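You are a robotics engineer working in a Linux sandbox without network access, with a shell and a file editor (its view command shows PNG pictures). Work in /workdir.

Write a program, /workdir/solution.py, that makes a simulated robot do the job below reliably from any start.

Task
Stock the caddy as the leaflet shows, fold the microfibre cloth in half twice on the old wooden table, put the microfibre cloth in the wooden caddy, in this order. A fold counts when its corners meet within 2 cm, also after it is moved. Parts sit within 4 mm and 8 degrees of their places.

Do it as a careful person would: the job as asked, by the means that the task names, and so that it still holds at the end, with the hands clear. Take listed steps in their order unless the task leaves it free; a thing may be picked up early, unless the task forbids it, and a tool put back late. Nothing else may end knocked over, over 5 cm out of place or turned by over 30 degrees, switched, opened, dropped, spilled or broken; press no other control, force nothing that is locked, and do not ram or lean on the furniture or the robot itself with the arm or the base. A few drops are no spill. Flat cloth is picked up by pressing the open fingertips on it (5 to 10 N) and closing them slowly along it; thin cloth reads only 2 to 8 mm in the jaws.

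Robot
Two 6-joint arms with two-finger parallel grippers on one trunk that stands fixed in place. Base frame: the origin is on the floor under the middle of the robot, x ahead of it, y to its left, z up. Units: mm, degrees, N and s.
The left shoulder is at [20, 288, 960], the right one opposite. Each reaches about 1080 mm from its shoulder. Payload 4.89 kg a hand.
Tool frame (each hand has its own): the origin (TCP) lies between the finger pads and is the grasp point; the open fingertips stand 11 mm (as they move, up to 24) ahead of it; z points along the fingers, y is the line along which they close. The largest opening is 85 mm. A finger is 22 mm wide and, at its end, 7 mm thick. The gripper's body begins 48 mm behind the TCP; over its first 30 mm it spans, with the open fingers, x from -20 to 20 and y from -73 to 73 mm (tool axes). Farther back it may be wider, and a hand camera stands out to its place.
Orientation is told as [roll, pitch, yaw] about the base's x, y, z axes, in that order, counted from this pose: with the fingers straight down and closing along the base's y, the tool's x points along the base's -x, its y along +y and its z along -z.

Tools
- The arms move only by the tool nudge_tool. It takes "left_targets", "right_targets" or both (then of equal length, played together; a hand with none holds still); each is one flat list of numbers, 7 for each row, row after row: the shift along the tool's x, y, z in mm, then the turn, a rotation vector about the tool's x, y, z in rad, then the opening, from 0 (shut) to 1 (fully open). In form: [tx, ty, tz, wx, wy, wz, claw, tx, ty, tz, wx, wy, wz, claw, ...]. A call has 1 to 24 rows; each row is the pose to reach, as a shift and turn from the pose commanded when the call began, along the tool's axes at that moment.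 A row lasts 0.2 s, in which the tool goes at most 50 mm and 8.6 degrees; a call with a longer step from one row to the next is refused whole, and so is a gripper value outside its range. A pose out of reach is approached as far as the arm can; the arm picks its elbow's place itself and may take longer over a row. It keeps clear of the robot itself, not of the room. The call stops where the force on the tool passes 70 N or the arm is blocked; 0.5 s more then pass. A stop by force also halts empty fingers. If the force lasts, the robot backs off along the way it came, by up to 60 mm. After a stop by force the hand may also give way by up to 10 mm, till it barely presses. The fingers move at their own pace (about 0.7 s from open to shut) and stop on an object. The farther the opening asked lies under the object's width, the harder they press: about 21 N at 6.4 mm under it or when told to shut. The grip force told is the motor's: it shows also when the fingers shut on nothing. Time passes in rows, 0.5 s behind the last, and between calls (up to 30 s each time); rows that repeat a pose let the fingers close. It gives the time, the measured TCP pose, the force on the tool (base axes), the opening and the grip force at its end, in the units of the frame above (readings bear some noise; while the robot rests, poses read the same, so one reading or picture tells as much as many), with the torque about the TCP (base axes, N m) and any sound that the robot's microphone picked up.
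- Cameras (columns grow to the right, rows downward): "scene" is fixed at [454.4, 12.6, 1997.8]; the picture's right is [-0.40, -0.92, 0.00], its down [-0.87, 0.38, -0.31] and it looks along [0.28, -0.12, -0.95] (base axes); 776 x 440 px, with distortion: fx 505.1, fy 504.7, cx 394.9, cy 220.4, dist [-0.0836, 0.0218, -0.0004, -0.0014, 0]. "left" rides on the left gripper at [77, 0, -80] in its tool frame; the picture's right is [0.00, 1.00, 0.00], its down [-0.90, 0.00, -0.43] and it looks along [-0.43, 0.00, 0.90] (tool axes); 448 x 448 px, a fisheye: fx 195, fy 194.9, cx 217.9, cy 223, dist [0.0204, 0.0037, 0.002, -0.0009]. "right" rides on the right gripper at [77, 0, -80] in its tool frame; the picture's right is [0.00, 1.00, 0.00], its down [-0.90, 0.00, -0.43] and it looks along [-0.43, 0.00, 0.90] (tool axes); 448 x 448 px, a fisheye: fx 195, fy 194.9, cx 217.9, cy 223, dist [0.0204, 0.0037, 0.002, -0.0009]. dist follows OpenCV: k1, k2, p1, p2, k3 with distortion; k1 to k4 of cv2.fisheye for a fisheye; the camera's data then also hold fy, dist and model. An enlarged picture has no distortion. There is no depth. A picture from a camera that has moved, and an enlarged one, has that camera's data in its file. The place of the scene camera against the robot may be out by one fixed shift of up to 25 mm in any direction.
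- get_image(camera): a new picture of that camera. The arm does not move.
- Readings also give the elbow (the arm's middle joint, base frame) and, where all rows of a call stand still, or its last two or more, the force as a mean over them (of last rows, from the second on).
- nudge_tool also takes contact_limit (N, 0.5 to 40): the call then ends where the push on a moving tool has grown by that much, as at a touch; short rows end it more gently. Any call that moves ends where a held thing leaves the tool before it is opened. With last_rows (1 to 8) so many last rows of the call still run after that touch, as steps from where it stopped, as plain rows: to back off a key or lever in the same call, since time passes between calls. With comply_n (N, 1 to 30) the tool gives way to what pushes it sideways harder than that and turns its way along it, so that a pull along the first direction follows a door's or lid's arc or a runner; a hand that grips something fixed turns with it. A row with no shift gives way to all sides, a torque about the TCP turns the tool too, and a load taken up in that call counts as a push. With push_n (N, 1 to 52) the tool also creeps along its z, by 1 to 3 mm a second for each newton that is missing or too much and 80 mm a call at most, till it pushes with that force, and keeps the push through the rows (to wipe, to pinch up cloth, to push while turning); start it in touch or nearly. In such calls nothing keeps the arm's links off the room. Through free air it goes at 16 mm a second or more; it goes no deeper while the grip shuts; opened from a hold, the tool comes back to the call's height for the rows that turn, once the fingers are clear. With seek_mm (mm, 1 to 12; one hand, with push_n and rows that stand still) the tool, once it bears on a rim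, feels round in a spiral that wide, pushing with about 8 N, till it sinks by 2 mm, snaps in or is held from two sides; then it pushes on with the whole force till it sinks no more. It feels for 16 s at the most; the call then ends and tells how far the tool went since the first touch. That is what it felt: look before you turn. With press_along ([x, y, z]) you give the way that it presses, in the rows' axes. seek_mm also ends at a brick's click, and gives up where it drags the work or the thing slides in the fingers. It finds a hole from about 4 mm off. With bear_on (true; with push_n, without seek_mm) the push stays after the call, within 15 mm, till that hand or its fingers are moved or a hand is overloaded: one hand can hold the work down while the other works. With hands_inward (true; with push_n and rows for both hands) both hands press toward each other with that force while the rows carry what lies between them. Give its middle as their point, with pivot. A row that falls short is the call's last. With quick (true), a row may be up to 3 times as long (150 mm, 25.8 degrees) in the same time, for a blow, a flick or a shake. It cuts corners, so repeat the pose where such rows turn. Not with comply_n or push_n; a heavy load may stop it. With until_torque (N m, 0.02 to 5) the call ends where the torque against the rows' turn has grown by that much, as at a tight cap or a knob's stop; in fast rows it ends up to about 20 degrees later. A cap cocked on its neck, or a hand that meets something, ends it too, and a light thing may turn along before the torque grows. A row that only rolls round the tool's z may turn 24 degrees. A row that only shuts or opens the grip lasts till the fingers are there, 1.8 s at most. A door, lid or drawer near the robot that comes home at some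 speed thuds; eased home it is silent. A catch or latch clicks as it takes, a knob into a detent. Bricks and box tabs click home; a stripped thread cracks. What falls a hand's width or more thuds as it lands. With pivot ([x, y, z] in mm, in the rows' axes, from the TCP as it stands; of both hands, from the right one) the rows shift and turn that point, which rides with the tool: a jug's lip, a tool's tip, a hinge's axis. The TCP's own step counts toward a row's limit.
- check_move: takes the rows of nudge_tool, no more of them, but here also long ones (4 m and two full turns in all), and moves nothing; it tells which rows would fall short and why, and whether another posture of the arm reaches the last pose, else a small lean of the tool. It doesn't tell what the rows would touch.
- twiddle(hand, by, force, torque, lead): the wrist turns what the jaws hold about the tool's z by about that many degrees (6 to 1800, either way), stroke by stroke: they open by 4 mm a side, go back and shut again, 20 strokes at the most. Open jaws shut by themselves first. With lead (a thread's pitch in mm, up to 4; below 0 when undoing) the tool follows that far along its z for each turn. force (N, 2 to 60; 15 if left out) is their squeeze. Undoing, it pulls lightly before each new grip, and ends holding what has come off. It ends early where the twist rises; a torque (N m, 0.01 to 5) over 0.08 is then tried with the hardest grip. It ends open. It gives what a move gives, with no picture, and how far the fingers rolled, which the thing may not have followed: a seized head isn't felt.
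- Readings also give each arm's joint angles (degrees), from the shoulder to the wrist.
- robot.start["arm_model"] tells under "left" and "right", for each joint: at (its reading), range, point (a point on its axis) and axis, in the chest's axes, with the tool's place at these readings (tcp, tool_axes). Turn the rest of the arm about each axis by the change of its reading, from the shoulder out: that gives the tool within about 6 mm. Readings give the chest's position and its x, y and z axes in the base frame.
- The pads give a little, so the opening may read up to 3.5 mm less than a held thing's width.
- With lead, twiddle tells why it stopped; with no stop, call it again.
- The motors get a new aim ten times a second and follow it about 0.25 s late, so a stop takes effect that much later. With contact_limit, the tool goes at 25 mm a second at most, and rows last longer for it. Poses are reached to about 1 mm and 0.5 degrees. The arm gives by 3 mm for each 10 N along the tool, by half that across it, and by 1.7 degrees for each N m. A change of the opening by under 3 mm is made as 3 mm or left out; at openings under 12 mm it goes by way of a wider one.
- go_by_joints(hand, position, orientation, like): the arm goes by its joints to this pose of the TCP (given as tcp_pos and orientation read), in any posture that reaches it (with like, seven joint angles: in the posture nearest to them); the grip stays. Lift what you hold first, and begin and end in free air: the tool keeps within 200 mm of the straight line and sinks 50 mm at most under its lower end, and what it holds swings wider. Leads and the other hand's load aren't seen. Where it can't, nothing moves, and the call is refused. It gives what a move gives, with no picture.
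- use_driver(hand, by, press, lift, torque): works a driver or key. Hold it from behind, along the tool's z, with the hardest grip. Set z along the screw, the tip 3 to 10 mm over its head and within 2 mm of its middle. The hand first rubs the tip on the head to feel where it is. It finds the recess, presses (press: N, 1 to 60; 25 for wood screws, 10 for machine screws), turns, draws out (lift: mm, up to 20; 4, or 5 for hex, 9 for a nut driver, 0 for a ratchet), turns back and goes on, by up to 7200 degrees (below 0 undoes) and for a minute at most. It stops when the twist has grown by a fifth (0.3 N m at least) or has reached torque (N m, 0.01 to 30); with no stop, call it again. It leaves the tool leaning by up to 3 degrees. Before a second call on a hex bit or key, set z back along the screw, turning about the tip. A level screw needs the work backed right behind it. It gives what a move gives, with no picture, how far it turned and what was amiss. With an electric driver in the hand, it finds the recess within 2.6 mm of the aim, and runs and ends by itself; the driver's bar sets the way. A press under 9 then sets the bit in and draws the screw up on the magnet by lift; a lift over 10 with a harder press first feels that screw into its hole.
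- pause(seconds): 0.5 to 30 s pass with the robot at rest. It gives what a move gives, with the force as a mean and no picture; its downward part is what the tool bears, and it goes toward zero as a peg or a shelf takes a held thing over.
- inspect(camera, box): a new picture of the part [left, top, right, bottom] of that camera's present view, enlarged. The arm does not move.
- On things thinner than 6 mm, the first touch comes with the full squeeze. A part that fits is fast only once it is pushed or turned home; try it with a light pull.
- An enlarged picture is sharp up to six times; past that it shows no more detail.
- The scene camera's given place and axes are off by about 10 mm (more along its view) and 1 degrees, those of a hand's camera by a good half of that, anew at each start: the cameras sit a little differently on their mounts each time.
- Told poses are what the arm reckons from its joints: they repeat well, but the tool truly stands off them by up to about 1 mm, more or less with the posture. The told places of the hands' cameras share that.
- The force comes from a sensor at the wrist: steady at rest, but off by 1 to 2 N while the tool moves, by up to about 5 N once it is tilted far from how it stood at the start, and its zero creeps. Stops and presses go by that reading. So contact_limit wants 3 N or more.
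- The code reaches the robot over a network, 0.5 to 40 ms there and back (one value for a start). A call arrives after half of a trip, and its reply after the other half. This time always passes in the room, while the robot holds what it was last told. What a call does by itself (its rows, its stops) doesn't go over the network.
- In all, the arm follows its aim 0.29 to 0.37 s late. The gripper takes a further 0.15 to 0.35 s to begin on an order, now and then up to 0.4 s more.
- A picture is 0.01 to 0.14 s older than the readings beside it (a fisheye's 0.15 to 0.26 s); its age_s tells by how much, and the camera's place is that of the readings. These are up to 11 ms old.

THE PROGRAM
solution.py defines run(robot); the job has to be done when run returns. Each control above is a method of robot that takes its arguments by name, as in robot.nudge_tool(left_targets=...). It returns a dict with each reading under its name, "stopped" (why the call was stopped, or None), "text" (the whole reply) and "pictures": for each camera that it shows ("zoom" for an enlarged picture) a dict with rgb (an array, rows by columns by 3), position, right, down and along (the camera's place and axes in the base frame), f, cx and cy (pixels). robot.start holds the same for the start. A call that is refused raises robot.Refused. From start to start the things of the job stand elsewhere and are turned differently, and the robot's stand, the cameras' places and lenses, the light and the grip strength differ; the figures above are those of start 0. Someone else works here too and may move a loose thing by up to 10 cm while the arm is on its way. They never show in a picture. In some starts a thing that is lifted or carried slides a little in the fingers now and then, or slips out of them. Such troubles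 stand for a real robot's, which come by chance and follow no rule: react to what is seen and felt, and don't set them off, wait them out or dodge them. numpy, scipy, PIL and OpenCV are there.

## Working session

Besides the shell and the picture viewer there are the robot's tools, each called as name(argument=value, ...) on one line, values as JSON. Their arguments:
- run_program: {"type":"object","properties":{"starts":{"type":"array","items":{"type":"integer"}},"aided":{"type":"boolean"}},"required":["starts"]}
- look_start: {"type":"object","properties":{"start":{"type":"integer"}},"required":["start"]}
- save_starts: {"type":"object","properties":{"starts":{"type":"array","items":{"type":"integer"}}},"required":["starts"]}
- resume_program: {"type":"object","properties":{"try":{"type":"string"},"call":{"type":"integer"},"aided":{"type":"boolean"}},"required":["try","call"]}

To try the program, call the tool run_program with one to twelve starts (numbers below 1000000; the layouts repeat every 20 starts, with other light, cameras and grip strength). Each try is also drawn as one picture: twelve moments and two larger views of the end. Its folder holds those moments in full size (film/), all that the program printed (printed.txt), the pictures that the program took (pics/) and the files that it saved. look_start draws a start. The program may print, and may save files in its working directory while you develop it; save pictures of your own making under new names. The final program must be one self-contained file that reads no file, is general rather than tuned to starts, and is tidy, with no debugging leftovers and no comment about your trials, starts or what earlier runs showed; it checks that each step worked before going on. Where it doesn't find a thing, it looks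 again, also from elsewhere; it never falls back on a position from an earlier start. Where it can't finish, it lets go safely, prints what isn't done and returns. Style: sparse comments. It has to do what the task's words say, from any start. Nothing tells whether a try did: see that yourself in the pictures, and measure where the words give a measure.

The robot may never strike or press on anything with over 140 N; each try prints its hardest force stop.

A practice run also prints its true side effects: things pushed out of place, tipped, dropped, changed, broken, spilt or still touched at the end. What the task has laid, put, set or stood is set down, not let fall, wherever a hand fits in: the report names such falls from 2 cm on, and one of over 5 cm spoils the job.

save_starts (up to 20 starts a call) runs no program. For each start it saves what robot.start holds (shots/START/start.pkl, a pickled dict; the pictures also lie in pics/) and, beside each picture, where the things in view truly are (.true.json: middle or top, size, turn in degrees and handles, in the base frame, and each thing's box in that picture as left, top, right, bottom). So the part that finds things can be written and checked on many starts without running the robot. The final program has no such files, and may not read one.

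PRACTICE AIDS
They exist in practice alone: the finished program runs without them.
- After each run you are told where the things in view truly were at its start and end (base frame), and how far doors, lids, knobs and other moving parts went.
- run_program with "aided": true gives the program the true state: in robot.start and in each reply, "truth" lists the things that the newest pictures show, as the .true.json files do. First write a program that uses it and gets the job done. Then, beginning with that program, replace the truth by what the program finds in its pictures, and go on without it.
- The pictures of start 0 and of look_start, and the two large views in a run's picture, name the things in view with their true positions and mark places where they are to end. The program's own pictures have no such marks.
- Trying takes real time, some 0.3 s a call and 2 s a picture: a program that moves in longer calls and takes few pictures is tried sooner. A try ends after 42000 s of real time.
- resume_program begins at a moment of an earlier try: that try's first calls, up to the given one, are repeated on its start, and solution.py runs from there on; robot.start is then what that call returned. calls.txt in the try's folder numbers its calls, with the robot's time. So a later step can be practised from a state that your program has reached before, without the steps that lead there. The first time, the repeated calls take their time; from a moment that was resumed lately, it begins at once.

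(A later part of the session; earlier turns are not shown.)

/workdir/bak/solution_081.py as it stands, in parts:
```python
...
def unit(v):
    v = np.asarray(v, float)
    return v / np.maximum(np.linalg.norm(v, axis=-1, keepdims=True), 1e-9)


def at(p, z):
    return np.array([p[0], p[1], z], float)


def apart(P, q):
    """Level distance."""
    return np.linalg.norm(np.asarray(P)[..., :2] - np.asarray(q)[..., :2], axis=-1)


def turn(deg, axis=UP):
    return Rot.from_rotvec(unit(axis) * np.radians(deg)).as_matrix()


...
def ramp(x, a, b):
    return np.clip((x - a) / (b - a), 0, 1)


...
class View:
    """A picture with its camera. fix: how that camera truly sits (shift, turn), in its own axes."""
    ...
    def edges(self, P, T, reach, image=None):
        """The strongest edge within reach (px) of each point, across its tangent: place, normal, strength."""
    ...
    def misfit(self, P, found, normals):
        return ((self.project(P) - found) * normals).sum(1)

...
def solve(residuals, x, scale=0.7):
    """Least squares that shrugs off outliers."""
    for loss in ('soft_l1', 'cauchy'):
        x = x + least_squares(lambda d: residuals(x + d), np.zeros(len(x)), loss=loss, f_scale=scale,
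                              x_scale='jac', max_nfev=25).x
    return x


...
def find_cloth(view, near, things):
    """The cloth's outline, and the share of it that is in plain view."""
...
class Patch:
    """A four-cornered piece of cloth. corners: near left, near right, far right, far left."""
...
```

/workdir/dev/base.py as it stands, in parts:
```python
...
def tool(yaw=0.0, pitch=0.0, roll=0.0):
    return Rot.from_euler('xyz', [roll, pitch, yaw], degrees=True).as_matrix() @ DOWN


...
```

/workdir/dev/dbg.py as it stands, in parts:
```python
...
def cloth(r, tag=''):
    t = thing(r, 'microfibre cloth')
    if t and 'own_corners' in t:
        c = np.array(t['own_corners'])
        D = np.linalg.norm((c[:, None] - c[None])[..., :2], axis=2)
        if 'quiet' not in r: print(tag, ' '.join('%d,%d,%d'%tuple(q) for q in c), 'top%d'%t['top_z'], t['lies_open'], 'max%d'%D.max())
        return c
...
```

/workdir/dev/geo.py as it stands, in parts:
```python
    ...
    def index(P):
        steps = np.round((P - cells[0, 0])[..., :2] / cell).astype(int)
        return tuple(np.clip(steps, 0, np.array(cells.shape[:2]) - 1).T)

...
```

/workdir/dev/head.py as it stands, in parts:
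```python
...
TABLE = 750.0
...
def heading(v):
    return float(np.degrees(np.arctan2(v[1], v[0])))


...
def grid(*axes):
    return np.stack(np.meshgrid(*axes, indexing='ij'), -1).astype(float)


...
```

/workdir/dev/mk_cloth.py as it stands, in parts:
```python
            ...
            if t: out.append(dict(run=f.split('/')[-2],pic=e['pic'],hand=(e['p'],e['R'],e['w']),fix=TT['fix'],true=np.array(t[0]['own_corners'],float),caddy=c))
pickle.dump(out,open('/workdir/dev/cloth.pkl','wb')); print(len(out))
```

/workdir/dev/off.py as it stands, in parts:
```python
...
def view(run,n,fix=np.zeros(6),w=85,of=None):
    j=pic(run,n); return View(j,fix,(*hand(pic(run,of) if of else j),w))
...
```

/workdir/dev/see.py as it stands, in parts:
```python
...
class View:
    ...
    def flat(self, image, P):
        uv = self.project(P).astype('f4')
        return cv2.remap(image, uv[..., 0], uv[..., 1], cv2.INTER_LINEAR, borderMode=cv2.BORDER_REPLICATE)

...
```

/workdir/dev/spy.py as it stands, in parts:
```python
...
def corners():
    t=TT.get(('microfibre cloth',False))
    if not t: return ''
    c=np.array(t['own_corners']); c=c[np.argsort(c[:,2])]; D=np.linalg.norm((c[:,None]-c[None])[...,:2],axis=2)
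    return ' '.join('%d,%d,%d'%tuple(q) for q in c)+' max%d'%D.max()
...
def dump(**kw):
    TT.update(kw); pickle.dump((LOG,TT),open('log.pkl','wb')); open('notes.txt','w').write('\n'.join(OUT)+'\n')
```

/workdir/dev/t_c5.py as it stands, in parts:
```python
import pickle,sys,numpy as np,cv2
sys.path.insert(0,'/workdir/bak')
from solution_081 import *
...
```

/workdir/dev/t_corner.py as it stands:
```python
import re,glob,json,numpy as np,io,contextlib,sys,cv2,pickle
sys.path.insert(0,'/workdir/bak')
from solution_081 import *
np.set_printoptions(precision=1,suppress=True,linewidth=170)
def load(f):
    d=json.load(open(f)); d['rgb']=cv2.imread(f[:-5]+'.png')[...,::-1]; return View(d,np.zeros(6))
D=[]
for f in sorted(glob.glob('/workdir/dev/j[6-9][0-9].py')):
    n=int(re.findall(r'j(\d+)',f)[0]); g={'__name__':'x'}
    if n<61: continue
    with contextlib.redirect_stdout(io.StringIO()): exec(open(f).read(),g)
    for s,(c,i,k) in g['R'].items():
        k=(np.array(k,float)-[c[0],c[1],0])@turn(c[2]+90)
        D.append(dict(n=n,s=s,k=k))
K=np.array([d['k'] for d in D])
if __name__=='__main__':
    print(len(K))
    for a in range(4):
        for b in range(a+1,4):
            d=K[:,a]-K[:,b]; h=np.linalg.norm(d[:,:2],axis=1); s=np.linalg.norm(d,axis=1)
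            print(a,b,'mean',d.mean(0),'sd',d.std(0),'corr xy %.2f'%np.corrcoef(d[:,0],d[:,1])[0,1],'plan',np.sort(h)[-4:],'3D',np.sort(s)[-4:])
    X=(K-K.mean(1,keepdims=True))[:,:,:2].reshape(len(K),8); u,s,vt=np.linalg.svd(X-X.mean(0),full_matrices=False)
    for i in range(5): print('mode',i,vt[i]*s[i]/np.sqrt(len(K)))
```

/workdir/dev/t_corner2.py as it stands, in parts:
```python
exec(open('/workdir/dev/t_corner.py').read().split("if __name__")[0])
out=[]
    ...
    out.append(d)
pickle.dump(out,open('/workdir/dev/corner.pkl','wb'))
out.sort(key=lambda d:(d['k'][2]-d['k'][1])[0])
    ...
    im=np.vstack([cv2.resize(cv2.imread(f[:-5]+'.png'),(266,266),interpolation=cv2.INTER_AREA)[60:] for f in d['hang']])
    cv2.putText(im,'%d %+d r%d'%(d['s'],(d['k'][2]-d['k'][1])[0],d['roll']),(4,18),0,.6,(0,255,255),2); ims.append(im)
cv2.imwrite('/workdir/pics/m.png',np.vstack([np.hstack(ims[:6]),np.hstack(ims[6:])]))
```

View /workdir/pics/m.png

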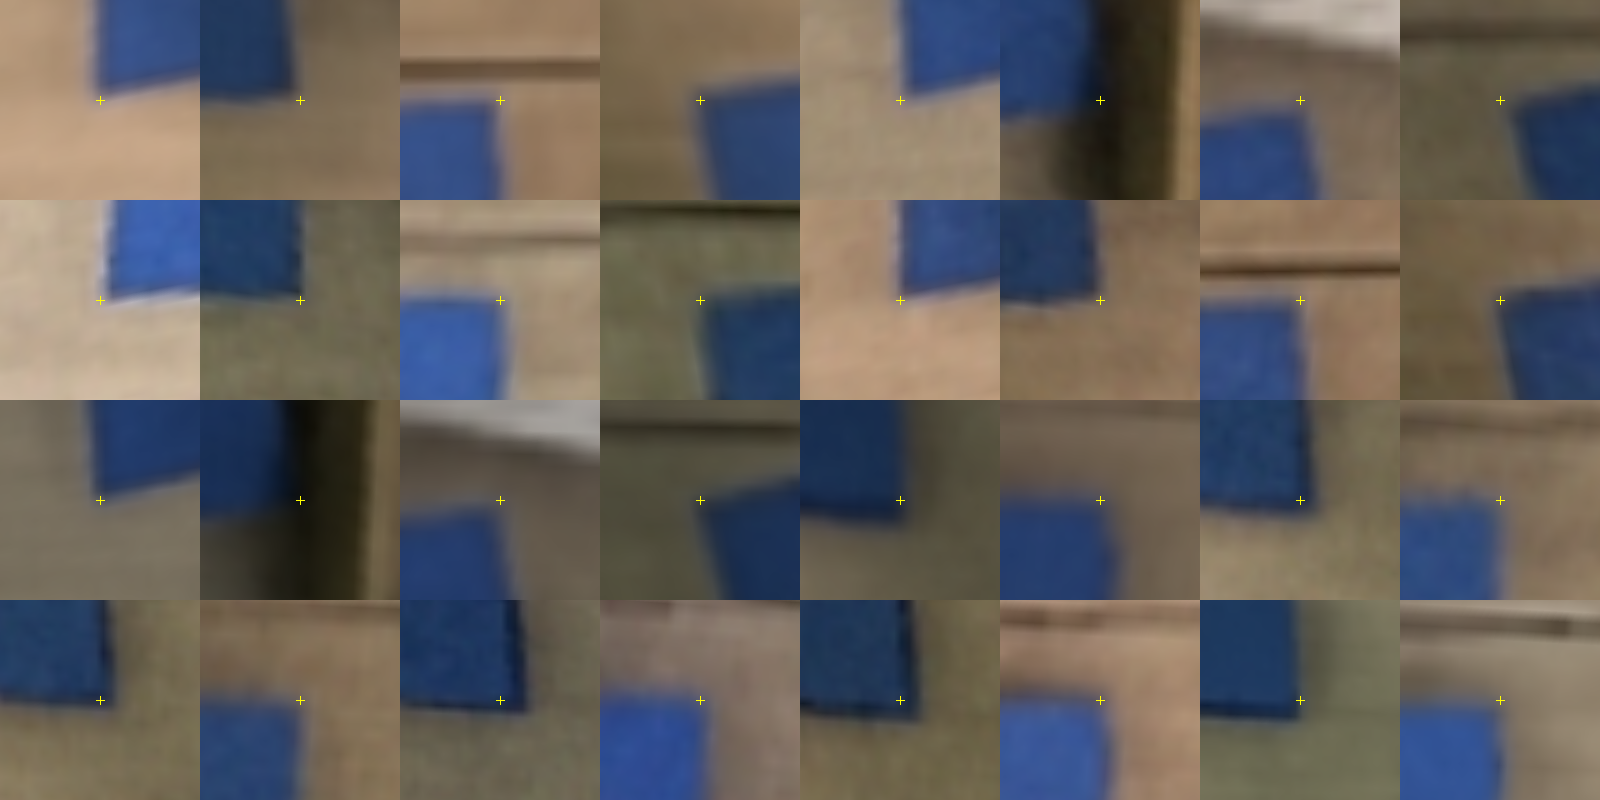

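```bash
cd /workdir && cat > dev/t_c6.py <<'E'
import pickle,sys,numpy as np,cv2,os
sys.path.insert(0,'/workdir/bak')
from solution_081 import *
np.set_printoptions(precision=2,suppress=True,linewidth=170)
C=pickle.load(open('/workdir/dev/cloth.pkl','rb'))
if 'outline' not in C[0]:
    for c in C:
        v=View(c['pic'],c['fix'],c['hand']); c['outline'],c['plain']=find_cloth(v,c['true'].mean(0),[])
    pickle.dump(C,open('/workdir/dev/cloth.pkl','wb'))
def sharp(view,corners,z,span,image=None):
    out=[]
    for i,c in enumerate(corners):
        c=at(c,z); ways=[unit(at(corners[(i+k)%4],z)-c) for k in (1,-1)]
        s=np.arange(8,span,1.5)
        q=np.zeros(4)
        def pts(q): return np.vstack([c+[q[0],q[1],0]+np.outer(s,turn(a)@w) for a,w in zip(q[2:],ways)])
        T=np.repeat(ways,len(s),0)
        for reach in (3,1.5):
            f,n,st=view.edges(pts(q),T,reach,image); w=ramp(st,.03,.15)
            q=solve(lambda q:np.r_[w*view.misfit(pts(q),f,n),.15*q[2:]],q,.4)
        out.append(c+[q[0],q[1],0])
    return np.array(out)
for span,mode in ((50,0),(90,0),(50,1)):
  E=[];F=[];E0=[];seen=set()
  for c in C:
    t=c['true']; mx=cdist(t,t).max(); v=View(c['pic'],c['fix'],c['hand'])
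    if c['outline'] is None or mx<300: continue
    P=Patch(c['outline'])
    if apart(v.eye,P.middle)>60 or (c['run'],mx>400) in seen: continue
    im=None if mode==0 else np.ascontiguousarray(v.tone[...,0])
    if mx>400 and np.abs(P.corners-t)[:,:2].max()<12:
        E.append((sharp(v,P.corners,756,span,im)-t)[:,:2]); E0.append((P.corners-t)[:,:2])
    elif mx<360 and np.abs(P.corners[2]-t[2])[:2].max()<14:
        k=sharp(v,P.corners,762,span,im); k2=sharp(v,P.corners,756,span,im); F.append([k[2,0]-t[2,0],k2[1,0]-t[0,0],k[2,0]-(t[1,0]+t[2,0])/2,P.middle[0]-(t[1,0]+t[2,0])/2])
    else: continue
    seen.add((c['run'],mx>400))
  E=np.array(E);F=np.array(F);E0=np.array(E0)
  print('span',span,mode,len(E),len(F))
  for name,e in (('old',E0),('new',E)):
    print(name,'mean',e.mean(0).ravel(),'sd',e.std(0).ravel()); print('   common',e.mean(1).std(0),'own',(e-e.mean(1,keepdims=True)).std(0).ravel(),'nearmid/farmid',e[:,:2,1].mean(1).std(),e[:,2:,1].mean(1).std())
  print('strip',F.mean(0),F.std(0))
E
python dev/t_c6.py
```

```text
span 50 0 19 12
old mean [ 3.02 -3.26  2.84  2.79 -3.22  2.61 -3.42 -4.74] sd [0.96 1.08 0.92 1.2  1.39 1.1  1.25 1.04]
   common [0.88 0.89] own [0.68 0.74 0.64 0.61 0.91 0.62 0.69 0.67] nearmid/farmid 1.025580498261759 0.9644130627045031
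new mean [-0.74 -0.11 -1.15 -0.33  0.11  0.24 -0.03 -0.1 ] sd [0.73 0.94 1.01 1.01 1.1  1.01 1.27 1.05]
   common [0.86 0.9 ] own [0.45 0.3  0.57 0.42 0.62 0.43 0.7  0.61] nearmid/farmid 0.9264043725697269 0.9048520867466183
strip [  0.08  -0.65 160.04   2.31] [1.4  1.03 1.26 1.5 ]
span 90 0 19 12
old mean [ 3.02 -3.26  2.84  2.79 -3.22  2.61 -3.42 -4.74] sd [0.96 1.08 0.92 1.2  1.39 1.1  1.25 1.04]
   common [0.88 0.89] own [0.68 0.74 0.64 0.61 0.91 0.62 0.69 0.67] nearmid/farmid 1.025580498261759 0.9644130627045031
new mean [-1.35 -0.35 -1.54  0.15  0.21  0.62  0.08 -0.68] sd [0.72 0.97 0.86 1.04 1.08 1.01 1.11 1.08]
   common [0.84 0.91] own [0.55 0.3  0.41 0.46 0.43 0.42 0.47 0.66] nearmid/farmid 0.955121277038454 0.9142109329084149
strip [  0.75  -1.29 160.71   2.31] [1.02 1.12 0.91 1.5 ]
span 50 1 19 12
old mean [ 3.02 -3.26  2.84  2.79 -3.22  2.61 -3.42 -4.74] sd [0.96 1.08 0.92 1.2  1.39 1.1  1.25 1.04]
   common [0.88 0.89] own [0.68 0.74 0.64 0.61 0.91 0.62 0.69 0.67] nearmid/farmid 1.025580498261759 0.9644130627045031
new mean [-0.65 -0.2  -0.83 -0.24  0.    0.3  -0.12 -0.2 ] sd [0.73 0.94 0.94 1.15 1.11 1.02 1.26 1.05]
   common [0.86 0.9 ] own [0.41 0.35 0.5  0.63 0.64 0.46 0.66 0.62] nearmid/farmid 0.9491414185352003 0.9149761991116565
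strip [  0.57  -0.54 160.52   2.31] [2.15 1.01 2.01 1.5 ]
```

```bash
cd /workdir && cat > dev/t_c7.py <<'E'
import re,glob,numpy as np,sys,pickle,json,cv2
sys.path.insert(0,'/workdir/bak')
from solution_081 import *
np.set_printoptions(precision=2,suppress=True,linewidth=170)
def fit(A,names,ys,sets):
  for y in ys:
    for cols in sets:
        X=np.c_[A[:,cols]-A[:,cols].mean(0),np.ones(len(A))]; w=np.linalg.lstsq(X,A[:,y],rcond=None)[0]
        print(names[y],'sd %.2f'%A[:,y].std(),[names[c] for c in cols],w,'resid %.2f'%np.sqrt(((X@w-A[:,y])**2).sum()/(len(A)-len(w))))
if __name__=='__main__':
  rows=[]
  for d in sorted(sum((glob.glob(f'/workdir/runs/{r}_start*') for r in ('037','038','043','048','052')),[])):
    L=open(d+'/notes.txt').read().split('\n'); roll=0
    for i,l in enumerate(L):
        if ' laid ' in l: roll=float(l.split('laid')[1].split()[0])
        if ' cloth ' in l and i+2<len(L) and 'seen' in L[i+1]:
            true=np.array([list(map(float,q.split(','))) for q in L[i+2].split()[1:5]])
            mx=int(L[i+2].split('max')[1]); v=list(map(float,re.findall(r'-?\d+\.\d*',l)))
            if mx<60:
                res=(true[0]-true[3])@turn(v[4]); r2=(true[0]-true[2])@turn(v[4]); rows.append([*v[5:9],v[4],roll,res[0],res[1],r2[0]]); break
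  A=np.array(rows); print(len(A),A.mean(0),A.std(0))
  fit(A,'near right far left yaw roll X Y X3'.split(),(6,7,8),([1],[1,3],[1,5],[0,1,2,3],[0,1,2,3,4,5]))
E
python dev/t_c7.py
```

```text
60 [158.84 164.6  161.84 156.25  -2.36   1.45   1.83   0.76  11.04] [ 3.51  1.86  1.67  2.96  0.97 11.77  3.53  3.52  2.99]
X sd 3.53 ['right'] [0.25 1.83] resid 3.55
X sd 3.53 ['right', 'left'] [0.24 0.14 1.83] resid 3.56
X sd 3.53 ['right', 'roll'] [ 0.38 -0.1   1.83] resid 3.38
X sd 3.53 ['near', 'right', 'far', 'left'] [-0.45  0.18  0.33 -0.19  1.83] resid 3.29
X sd 3.53 ['near', 'right', 'far', 'left', 'yaw', 'roll'] [-0.51  0.29  0.06 -0.19  1.39 -0.11  1.83] resid 2.60
Y sd 3.52 ['right'] [-0.16  0.76] resid 3.57
Y sd 3.52 ['right', 'left'] [-0.11 -0.72  0.76] resid 2.87
Y sd 3.52 ['right', 'roll'] [-0.14 -0.02  0.76] resid 3.59
Y sd 3.52 ['near', 'right', 'far', 'left'] [ 0.61 -0.13  0.07 -0.31  0.76] resid 2.28
Y sd 3.52 ['near', 'right', 'far', 'left', 'yaw', 'roll'] [ 0.63 -0.16  0.23 -0.3  -0.88  0.04  0.76] resid 2.06
X3 sd 2.99 ['right'] [ 0.27 11.04] resid 3.00
X3 sd 2.99 ['right', 'left'] [ 0.26  0.14 11.04] resid 3.00
X3 sd 2.99 ['right', 'roll'] [ 0.36 -0.07 11.04] resid 2.90
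X3 sd 2.99 ['near', 'right', 'far', 'left'] [-0.43  0.2   0.32 -0.18 11.04] resid 2.68
X3 sd 2.99 ['near', 'right', 'far', 'left', 'yaw', 'roll'] [-0.48  0.29  0.11 -0.18  1.12 -0.09 11.04] resid 2.16
```

```bash
cd /workdir && cat > dev/t_c8.py <<'E'
exec(open('/workdir/dev/t_corner.py').read().split("D=[]")[0])
out=[d for d in pickle.load(open('/workdir/dev/corner.pkl','rb')) if d['hang']]
out.sort(key=lambda d:(d['k'][2]-d['k'][1])[0])
ims=[]
for d in out[:3]+out[-3:]:
    fs=d['fs']; i=fs.index(d['hang'][-1]); a,b=load(fs[i-2]),load(fs[i-1])
    c=a.eye
    G=grid(np.arange(c[0]+110,c[0]-135,-.5),np.arange(c[1]+120,c[1]-125,-.5),[TABLE+16])[:,:,0]
    im1=cv2.resize(np.ascontiguousarray(a.flat(a.rgb,G)[...,::-1]),(266,266),interpolation=cv2.INTER_AREA)
    im2=cv2.resize(b.rgb[170:290,150:390,::-1],(532,266),interpolation=cv2.INTER_CUBIC)
    im=np.hstack([im1,im2]); cv2.putText(im,'%d %+d'%(d['s'],(d['k'][2]-d['k'][1])[0]),(4,18),0,.6,(0,255,255),2); ims.append(im)
cv2.imwrite('/workdir/pics/m.png',np.hstack([np.vstack(ims[:3]),np.vstack(ims[3:])]))
ims=[]
for f in sorted(glob.glob('/workdir/runs/027_start*/log.pkl'))[:4]:
    LOG,TT=pickle.load(open(f,'rb'))
    row=[e for e in LOG if e['tag'].startswith(('whole','corner'))]
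    print([e['tag'] for e in row])
    ims.append(np.hstack([cv2.resize(np.asarray(e['pic']['rgb'])[...,::-1],(300,300),interpolation=cv2.INTER_AREA) for e in row[-5:]]))
cv2.imwrite('/workdir/pics/m2.png',np.vstack(ims))
E
python dev/t_c8.py
```

```text
['whole0', 'corner00', 'corner01', 'corner02', 'corner03', 'whole1', 'corner10', 'corner11', 'corner12', 'corner13', 'whole2', 'corner20', 'corner21', 'corner22', 'corner23', 'whole2', 'whole2', 'whole2']
['whole0', 'corner00', 'corner01', 'corner02', 'corner03', 'whole1', 'corner10', 'corner11', 'corner12', 'corner13', 'whole2', 'corner20', 'corner21', 'corner22', 'corner23', 'whole2', 'whole2', 'whole2', 'whole2', 'whole2']
['whole0', 'corner00', 'corner01', 'corner02', 'corner03', 'whole1', 'corner10', 'corner11', 'corner12', 'corner13', 'whole2', 'corner20', 'corner21', 'corner22', 'corner23', 'whole2', 'whole2', 'whole2', 'whole2', 'whole2']
['whole0', 'corner00', 'corner01', 'corner02', 'corner03', 'whole1', 'corner10', 'corner11', 'corner12', 'corner13', 'whole2', 'corner20', 'corner21', 'corner22', 'corner23', 'whole2', 'whole2', 'whole2', 'whole2', 'whole2']
```

View /workdir/pics/m.png

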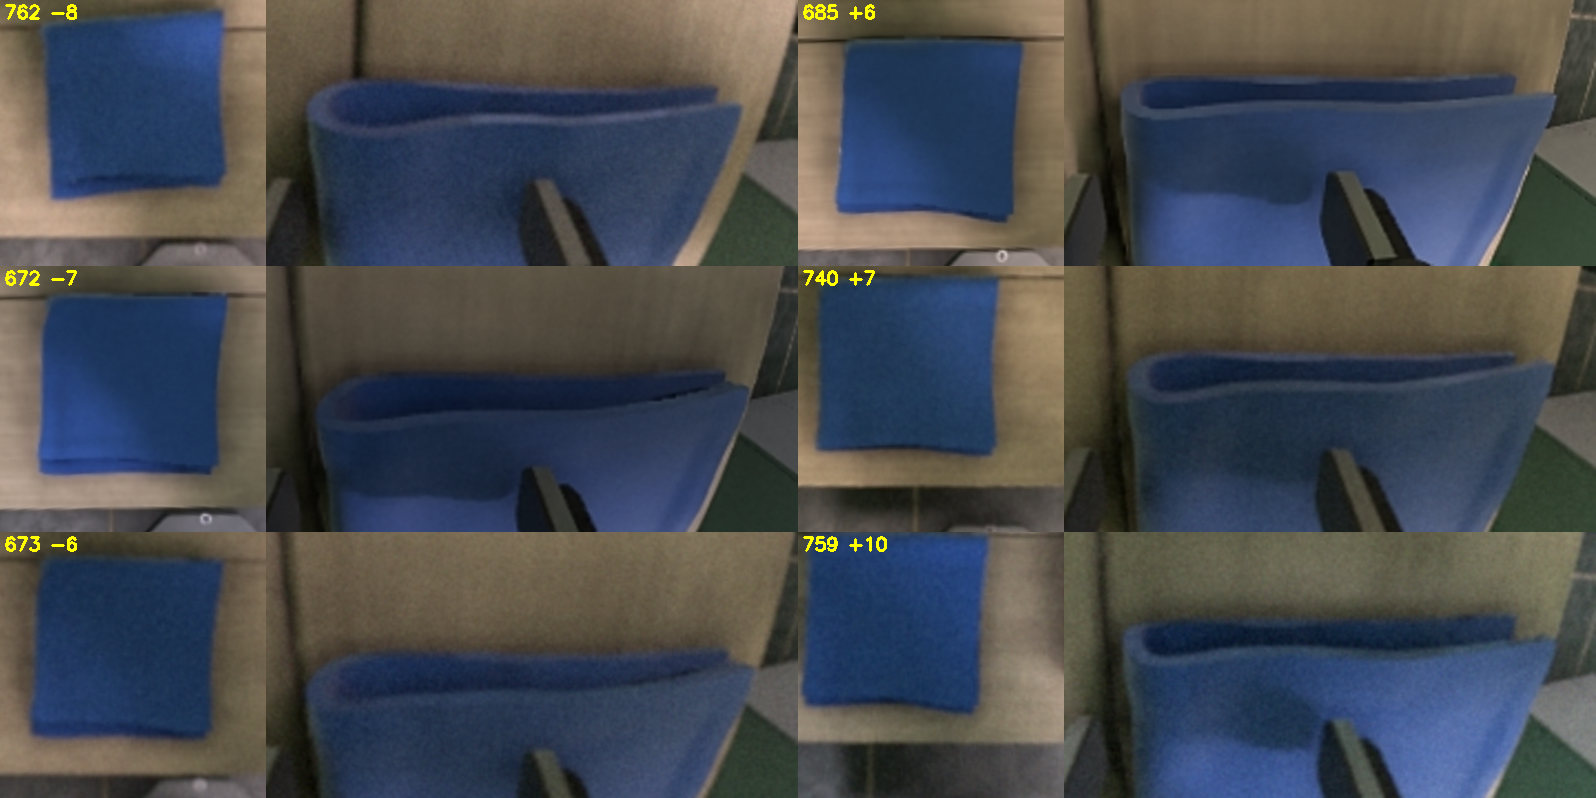

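View /workdir/pics/m2.png

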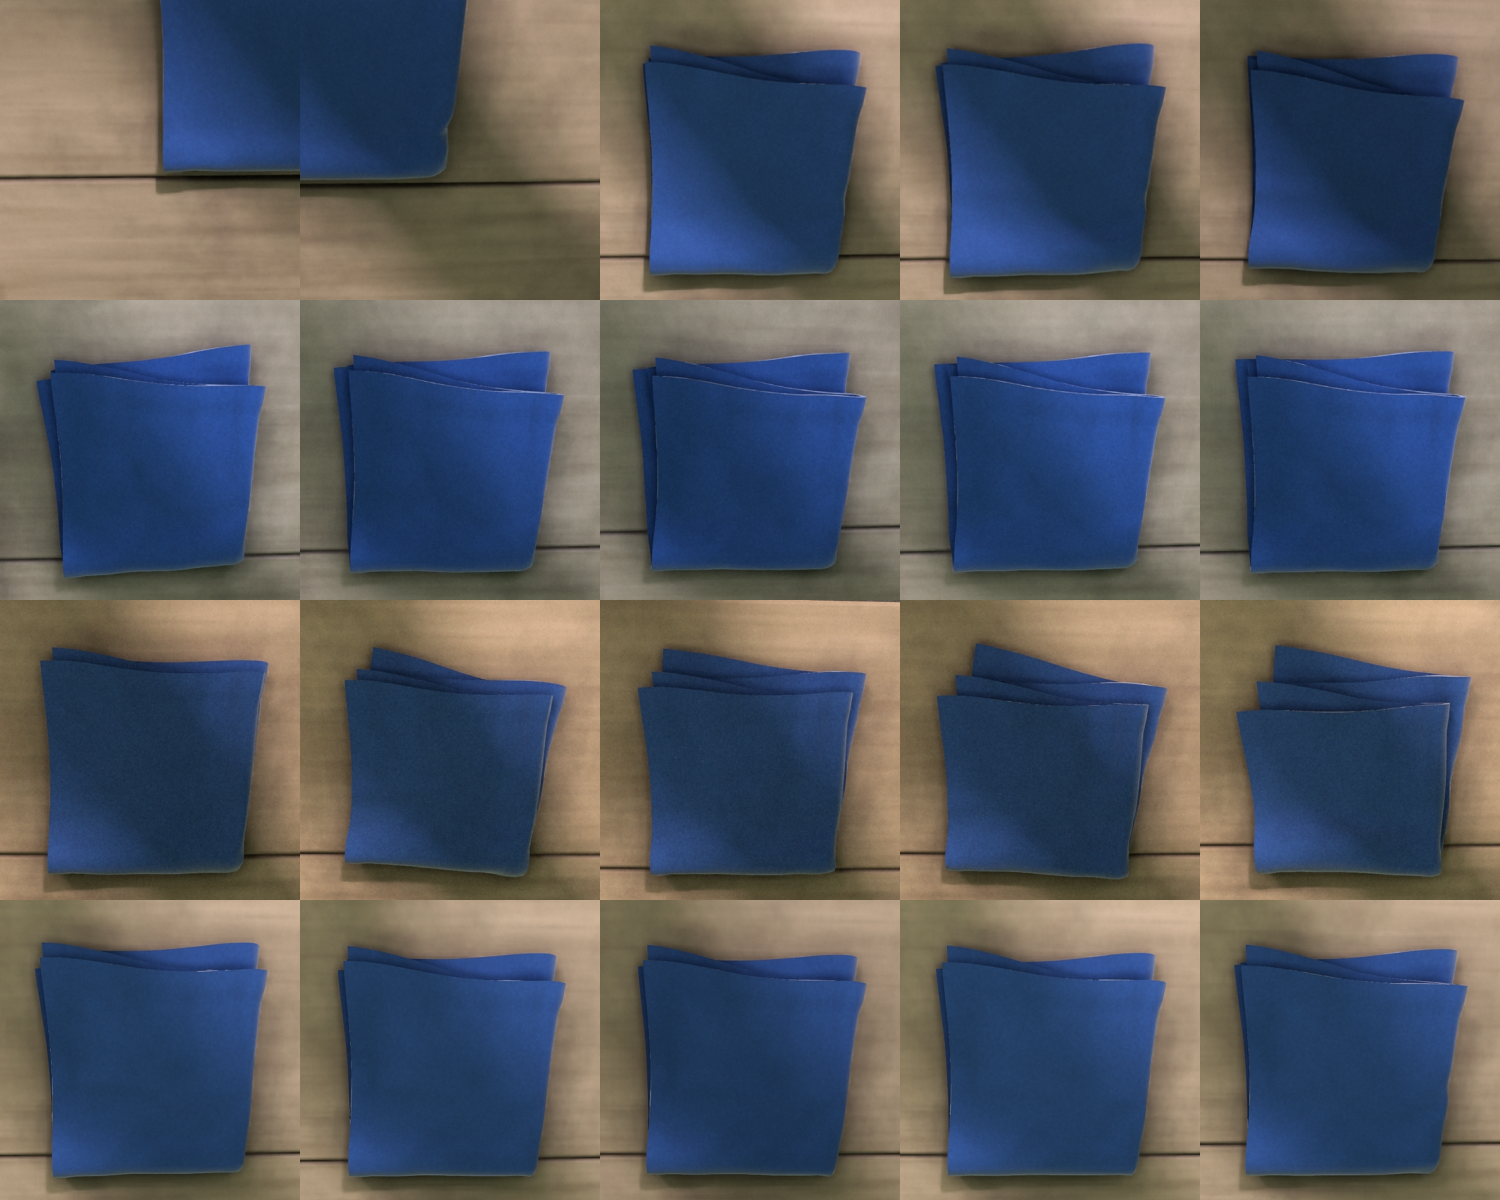

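```bash
cd /workdir; cat > dev/t_c9.py <<'E'
exec(open('/workdir/dev/t_corner.py').read().split("D=[]")[0])
out=[d for d in pickle.load(open('/workdir/dev/corner.pkl','rb')) if d['hang']]
out.sort(key=lambda d:(d['k'][2]-d['k'][1])[0])
for name,pick in (('m',lambda d:d['fs'][d['fs'].index(d['hang'][-1])-1]),('m2',lambda d:d['fs'][-2])):
  ims=[]
  for d in out:
    b=load(pick(d)); R=b.axes@np.array([[0,1,0],[-.9,0,-.43],[-.43,0,.9]]); p=b.eye-R@[77,0,-80]+15*R[:,2]
    S=turn(heading(R[:,0])+90)
    G=at(p,TABLE+3+6*(name=='m2'))+grid(np.arange(-100,-200,-.5),np.arange(15,-65,-.5),[0])[:,:,0]@S.T+[20*(name=='m2'),0,0]
    im=np.ascontiguousarray(b.flat(b.rgb,G)[...,::-1]); k=d['k']
    cv2.putText(im,'%d %+d r%d'%(d['s'],round((k[2]-k[1])[0]),d['roll']),(2,194),0,.5,(0,255,255),1); ims.append(im)
  while len(ims)%10: ims.append(ims[0]*0)
  cv2.imwrite(f'/workdir/pics/{name}.png',np.vstack([np.hstack(ims[i:i+10]) for i in range(0,len(ims),10)]))
E
python dev/t_c9.py
```

```text
(no output)
```

View /workdir/pics/m.png

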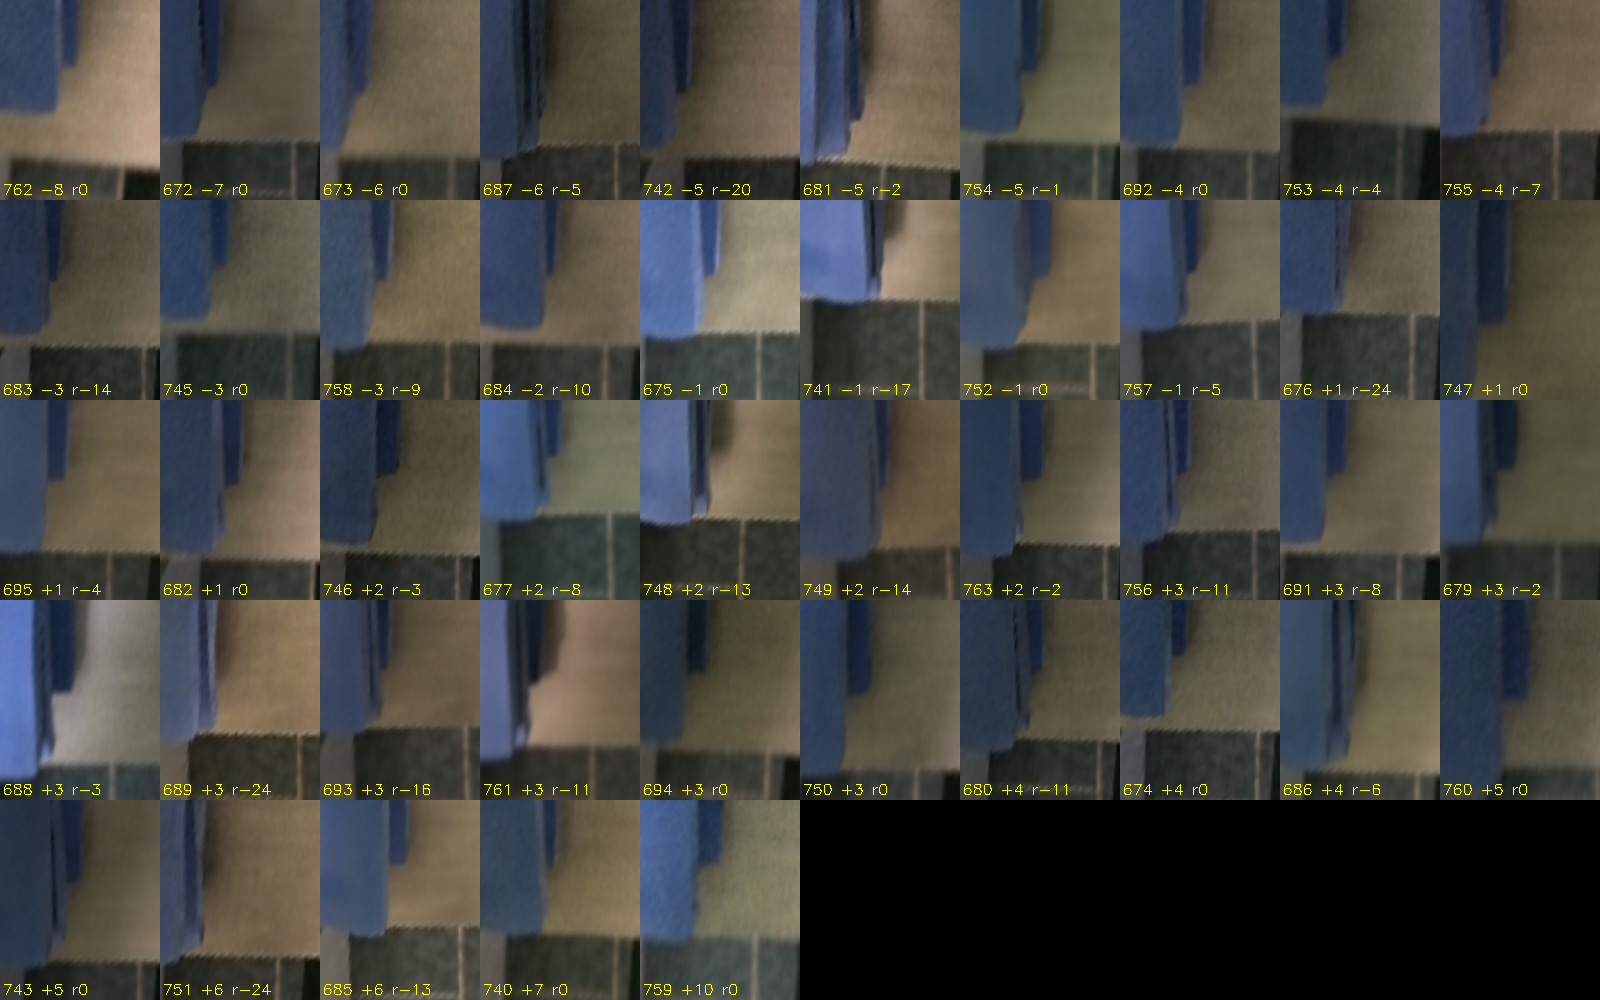

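```bash
cd /workdir && cat > dev/t_c10.py <<'E'
exec(open('/workdir/dev/t_c7.py').read().split("if __name__")[0])
rows=[];ims=[];keep=[]
for f in sorted(sum((glob.glob(f'/workdir/runs/{r}_start*/log.pkl') for r in ('037','038','043','048','052')),[])):
    LOG,TT=pickle.load(open(f,'rb')); L=open(f[:-7]+'notes.txt').read().split('\n'); strip=None; roll=0
    for i,l in enumerate(L):
        if ' laid ' in l: roll=float(l.split('laid')[1].split()[0])
        if ' cloth ' in l and i+2<len(L) and 'seen' in L[i+1]:
            true=np.array([list(map(float,q.split(','))) for q in L[i+2].split()[1:5]])
            mx=int(L[i+2].split('max')[1]); v=list(map(float,re.findall(r'-?\d+\.\d*',l)))
            if 300<mx<360: strip=true,np.array(v[1:4]),v[4],int(l.split()[0])
            elif mx<60 and strip:
                t,mid,yaw,n=strip; R=turn(yaw-0.1); p=mid+turn(yaw)@[-10,-3,0]
                e=next((e for e in LOG if e['n']>n and e['p'][2]<800),None)
                if e is None: break
                q=(t-p)@R; res=(true[0]-true[3])@turn(v[4]); o=e['left'][1]; RL=tool(o[2],o[1],o[0])
                rows.append([q[2:,0].mean(),((e['p']-p)@R)[0],((e['left'][0]-p)@R)[0],np.degrees(e['R'][2,1]),np.degrees(RL[2,1]),roll,res[0],res[1]])
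                keep.append(dict(e=e,fix=TT['fix'],true=t,p=p,R=R,row=rows[-1]))
                V=View(e['pic'],TT['fix']); G=at(p,762)+grid(np.arange(30,-100,-1),np.arange(-200,200,1),[0])[:,:,0][...,[1,0,2]]@R.T
                ims.append(V.flat(V.rgb,G)[...,::-1]); break
A=np.array(rows); print(len(A),A.mean(0),A.std(0)); pickle.dump(keep,open('/workdir/dev/strip.pkl','wb'))
fit(A,'topmid rx lx rt lt roll X Y'.split(),(6,7),([0],[0,1],[0,1,2],[0,3,4],[0,1,2,3,4,5]))
cv2.imwrite('/workdir/pics/m.png',np.vstack([np.hstack(ims[i:i+4]) for i in range(0,len(ims)//4*4,4)][:5]))
E
python dev/t_c10.py
```

```text
30 [ 8.15  0.04  0.04 -0.04  0.03  2.35  1.5   0.79] [1.55 0.32 0.4  0.15 0.16 6.51 3.77 4.37]
X sd 3.77 ['topmid'] [-1.93  1.5 ] resid 2.37
X sd 3.77 ['topmid', 'rx'] [-1.98  1.78  1.5 ] resid 2.33
X sd 3.77 ['topmid', 'rx', 'lx'] [-1.97  1.78  0.5   1.5 ] resid 2.37
X sd 3.77 ['topmid', 'rt', 'lt'] [-1.95 -2.   -1.46  1.5 ] resid 2.42
X sd 3.77 ['topmid', 'rx', 'lx', 'rt', 'lt', 'roll'] [-2.17  2.05  0.25 -0.98 -2.84 -0.15  1.5 ] resid 2.27
Y sd 4.37 ['topmid'] [1.31 0.79] resid 4.01
Y sd 4.37 ['topmid', 'rx'] [ 1.35 -1.54  0.79] resid 4.05
Y sd 4.37 ['topmid', 'rx', 'lx'] [ 1.37 -1.53  1.48  0.79] resid 4.07
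Y sd 4.37 ['topmid', 'rt', 'lt'] [1.38 1.66 4.79 0.79] resid 4.06
Y sd 4.37 ['topmid', 'rx', 'lx', 'rt', 'lt', 'roll'] [ 1.59 -1.75  1.62  1.72  5.41  0.13  0.79] resid 4.14
```

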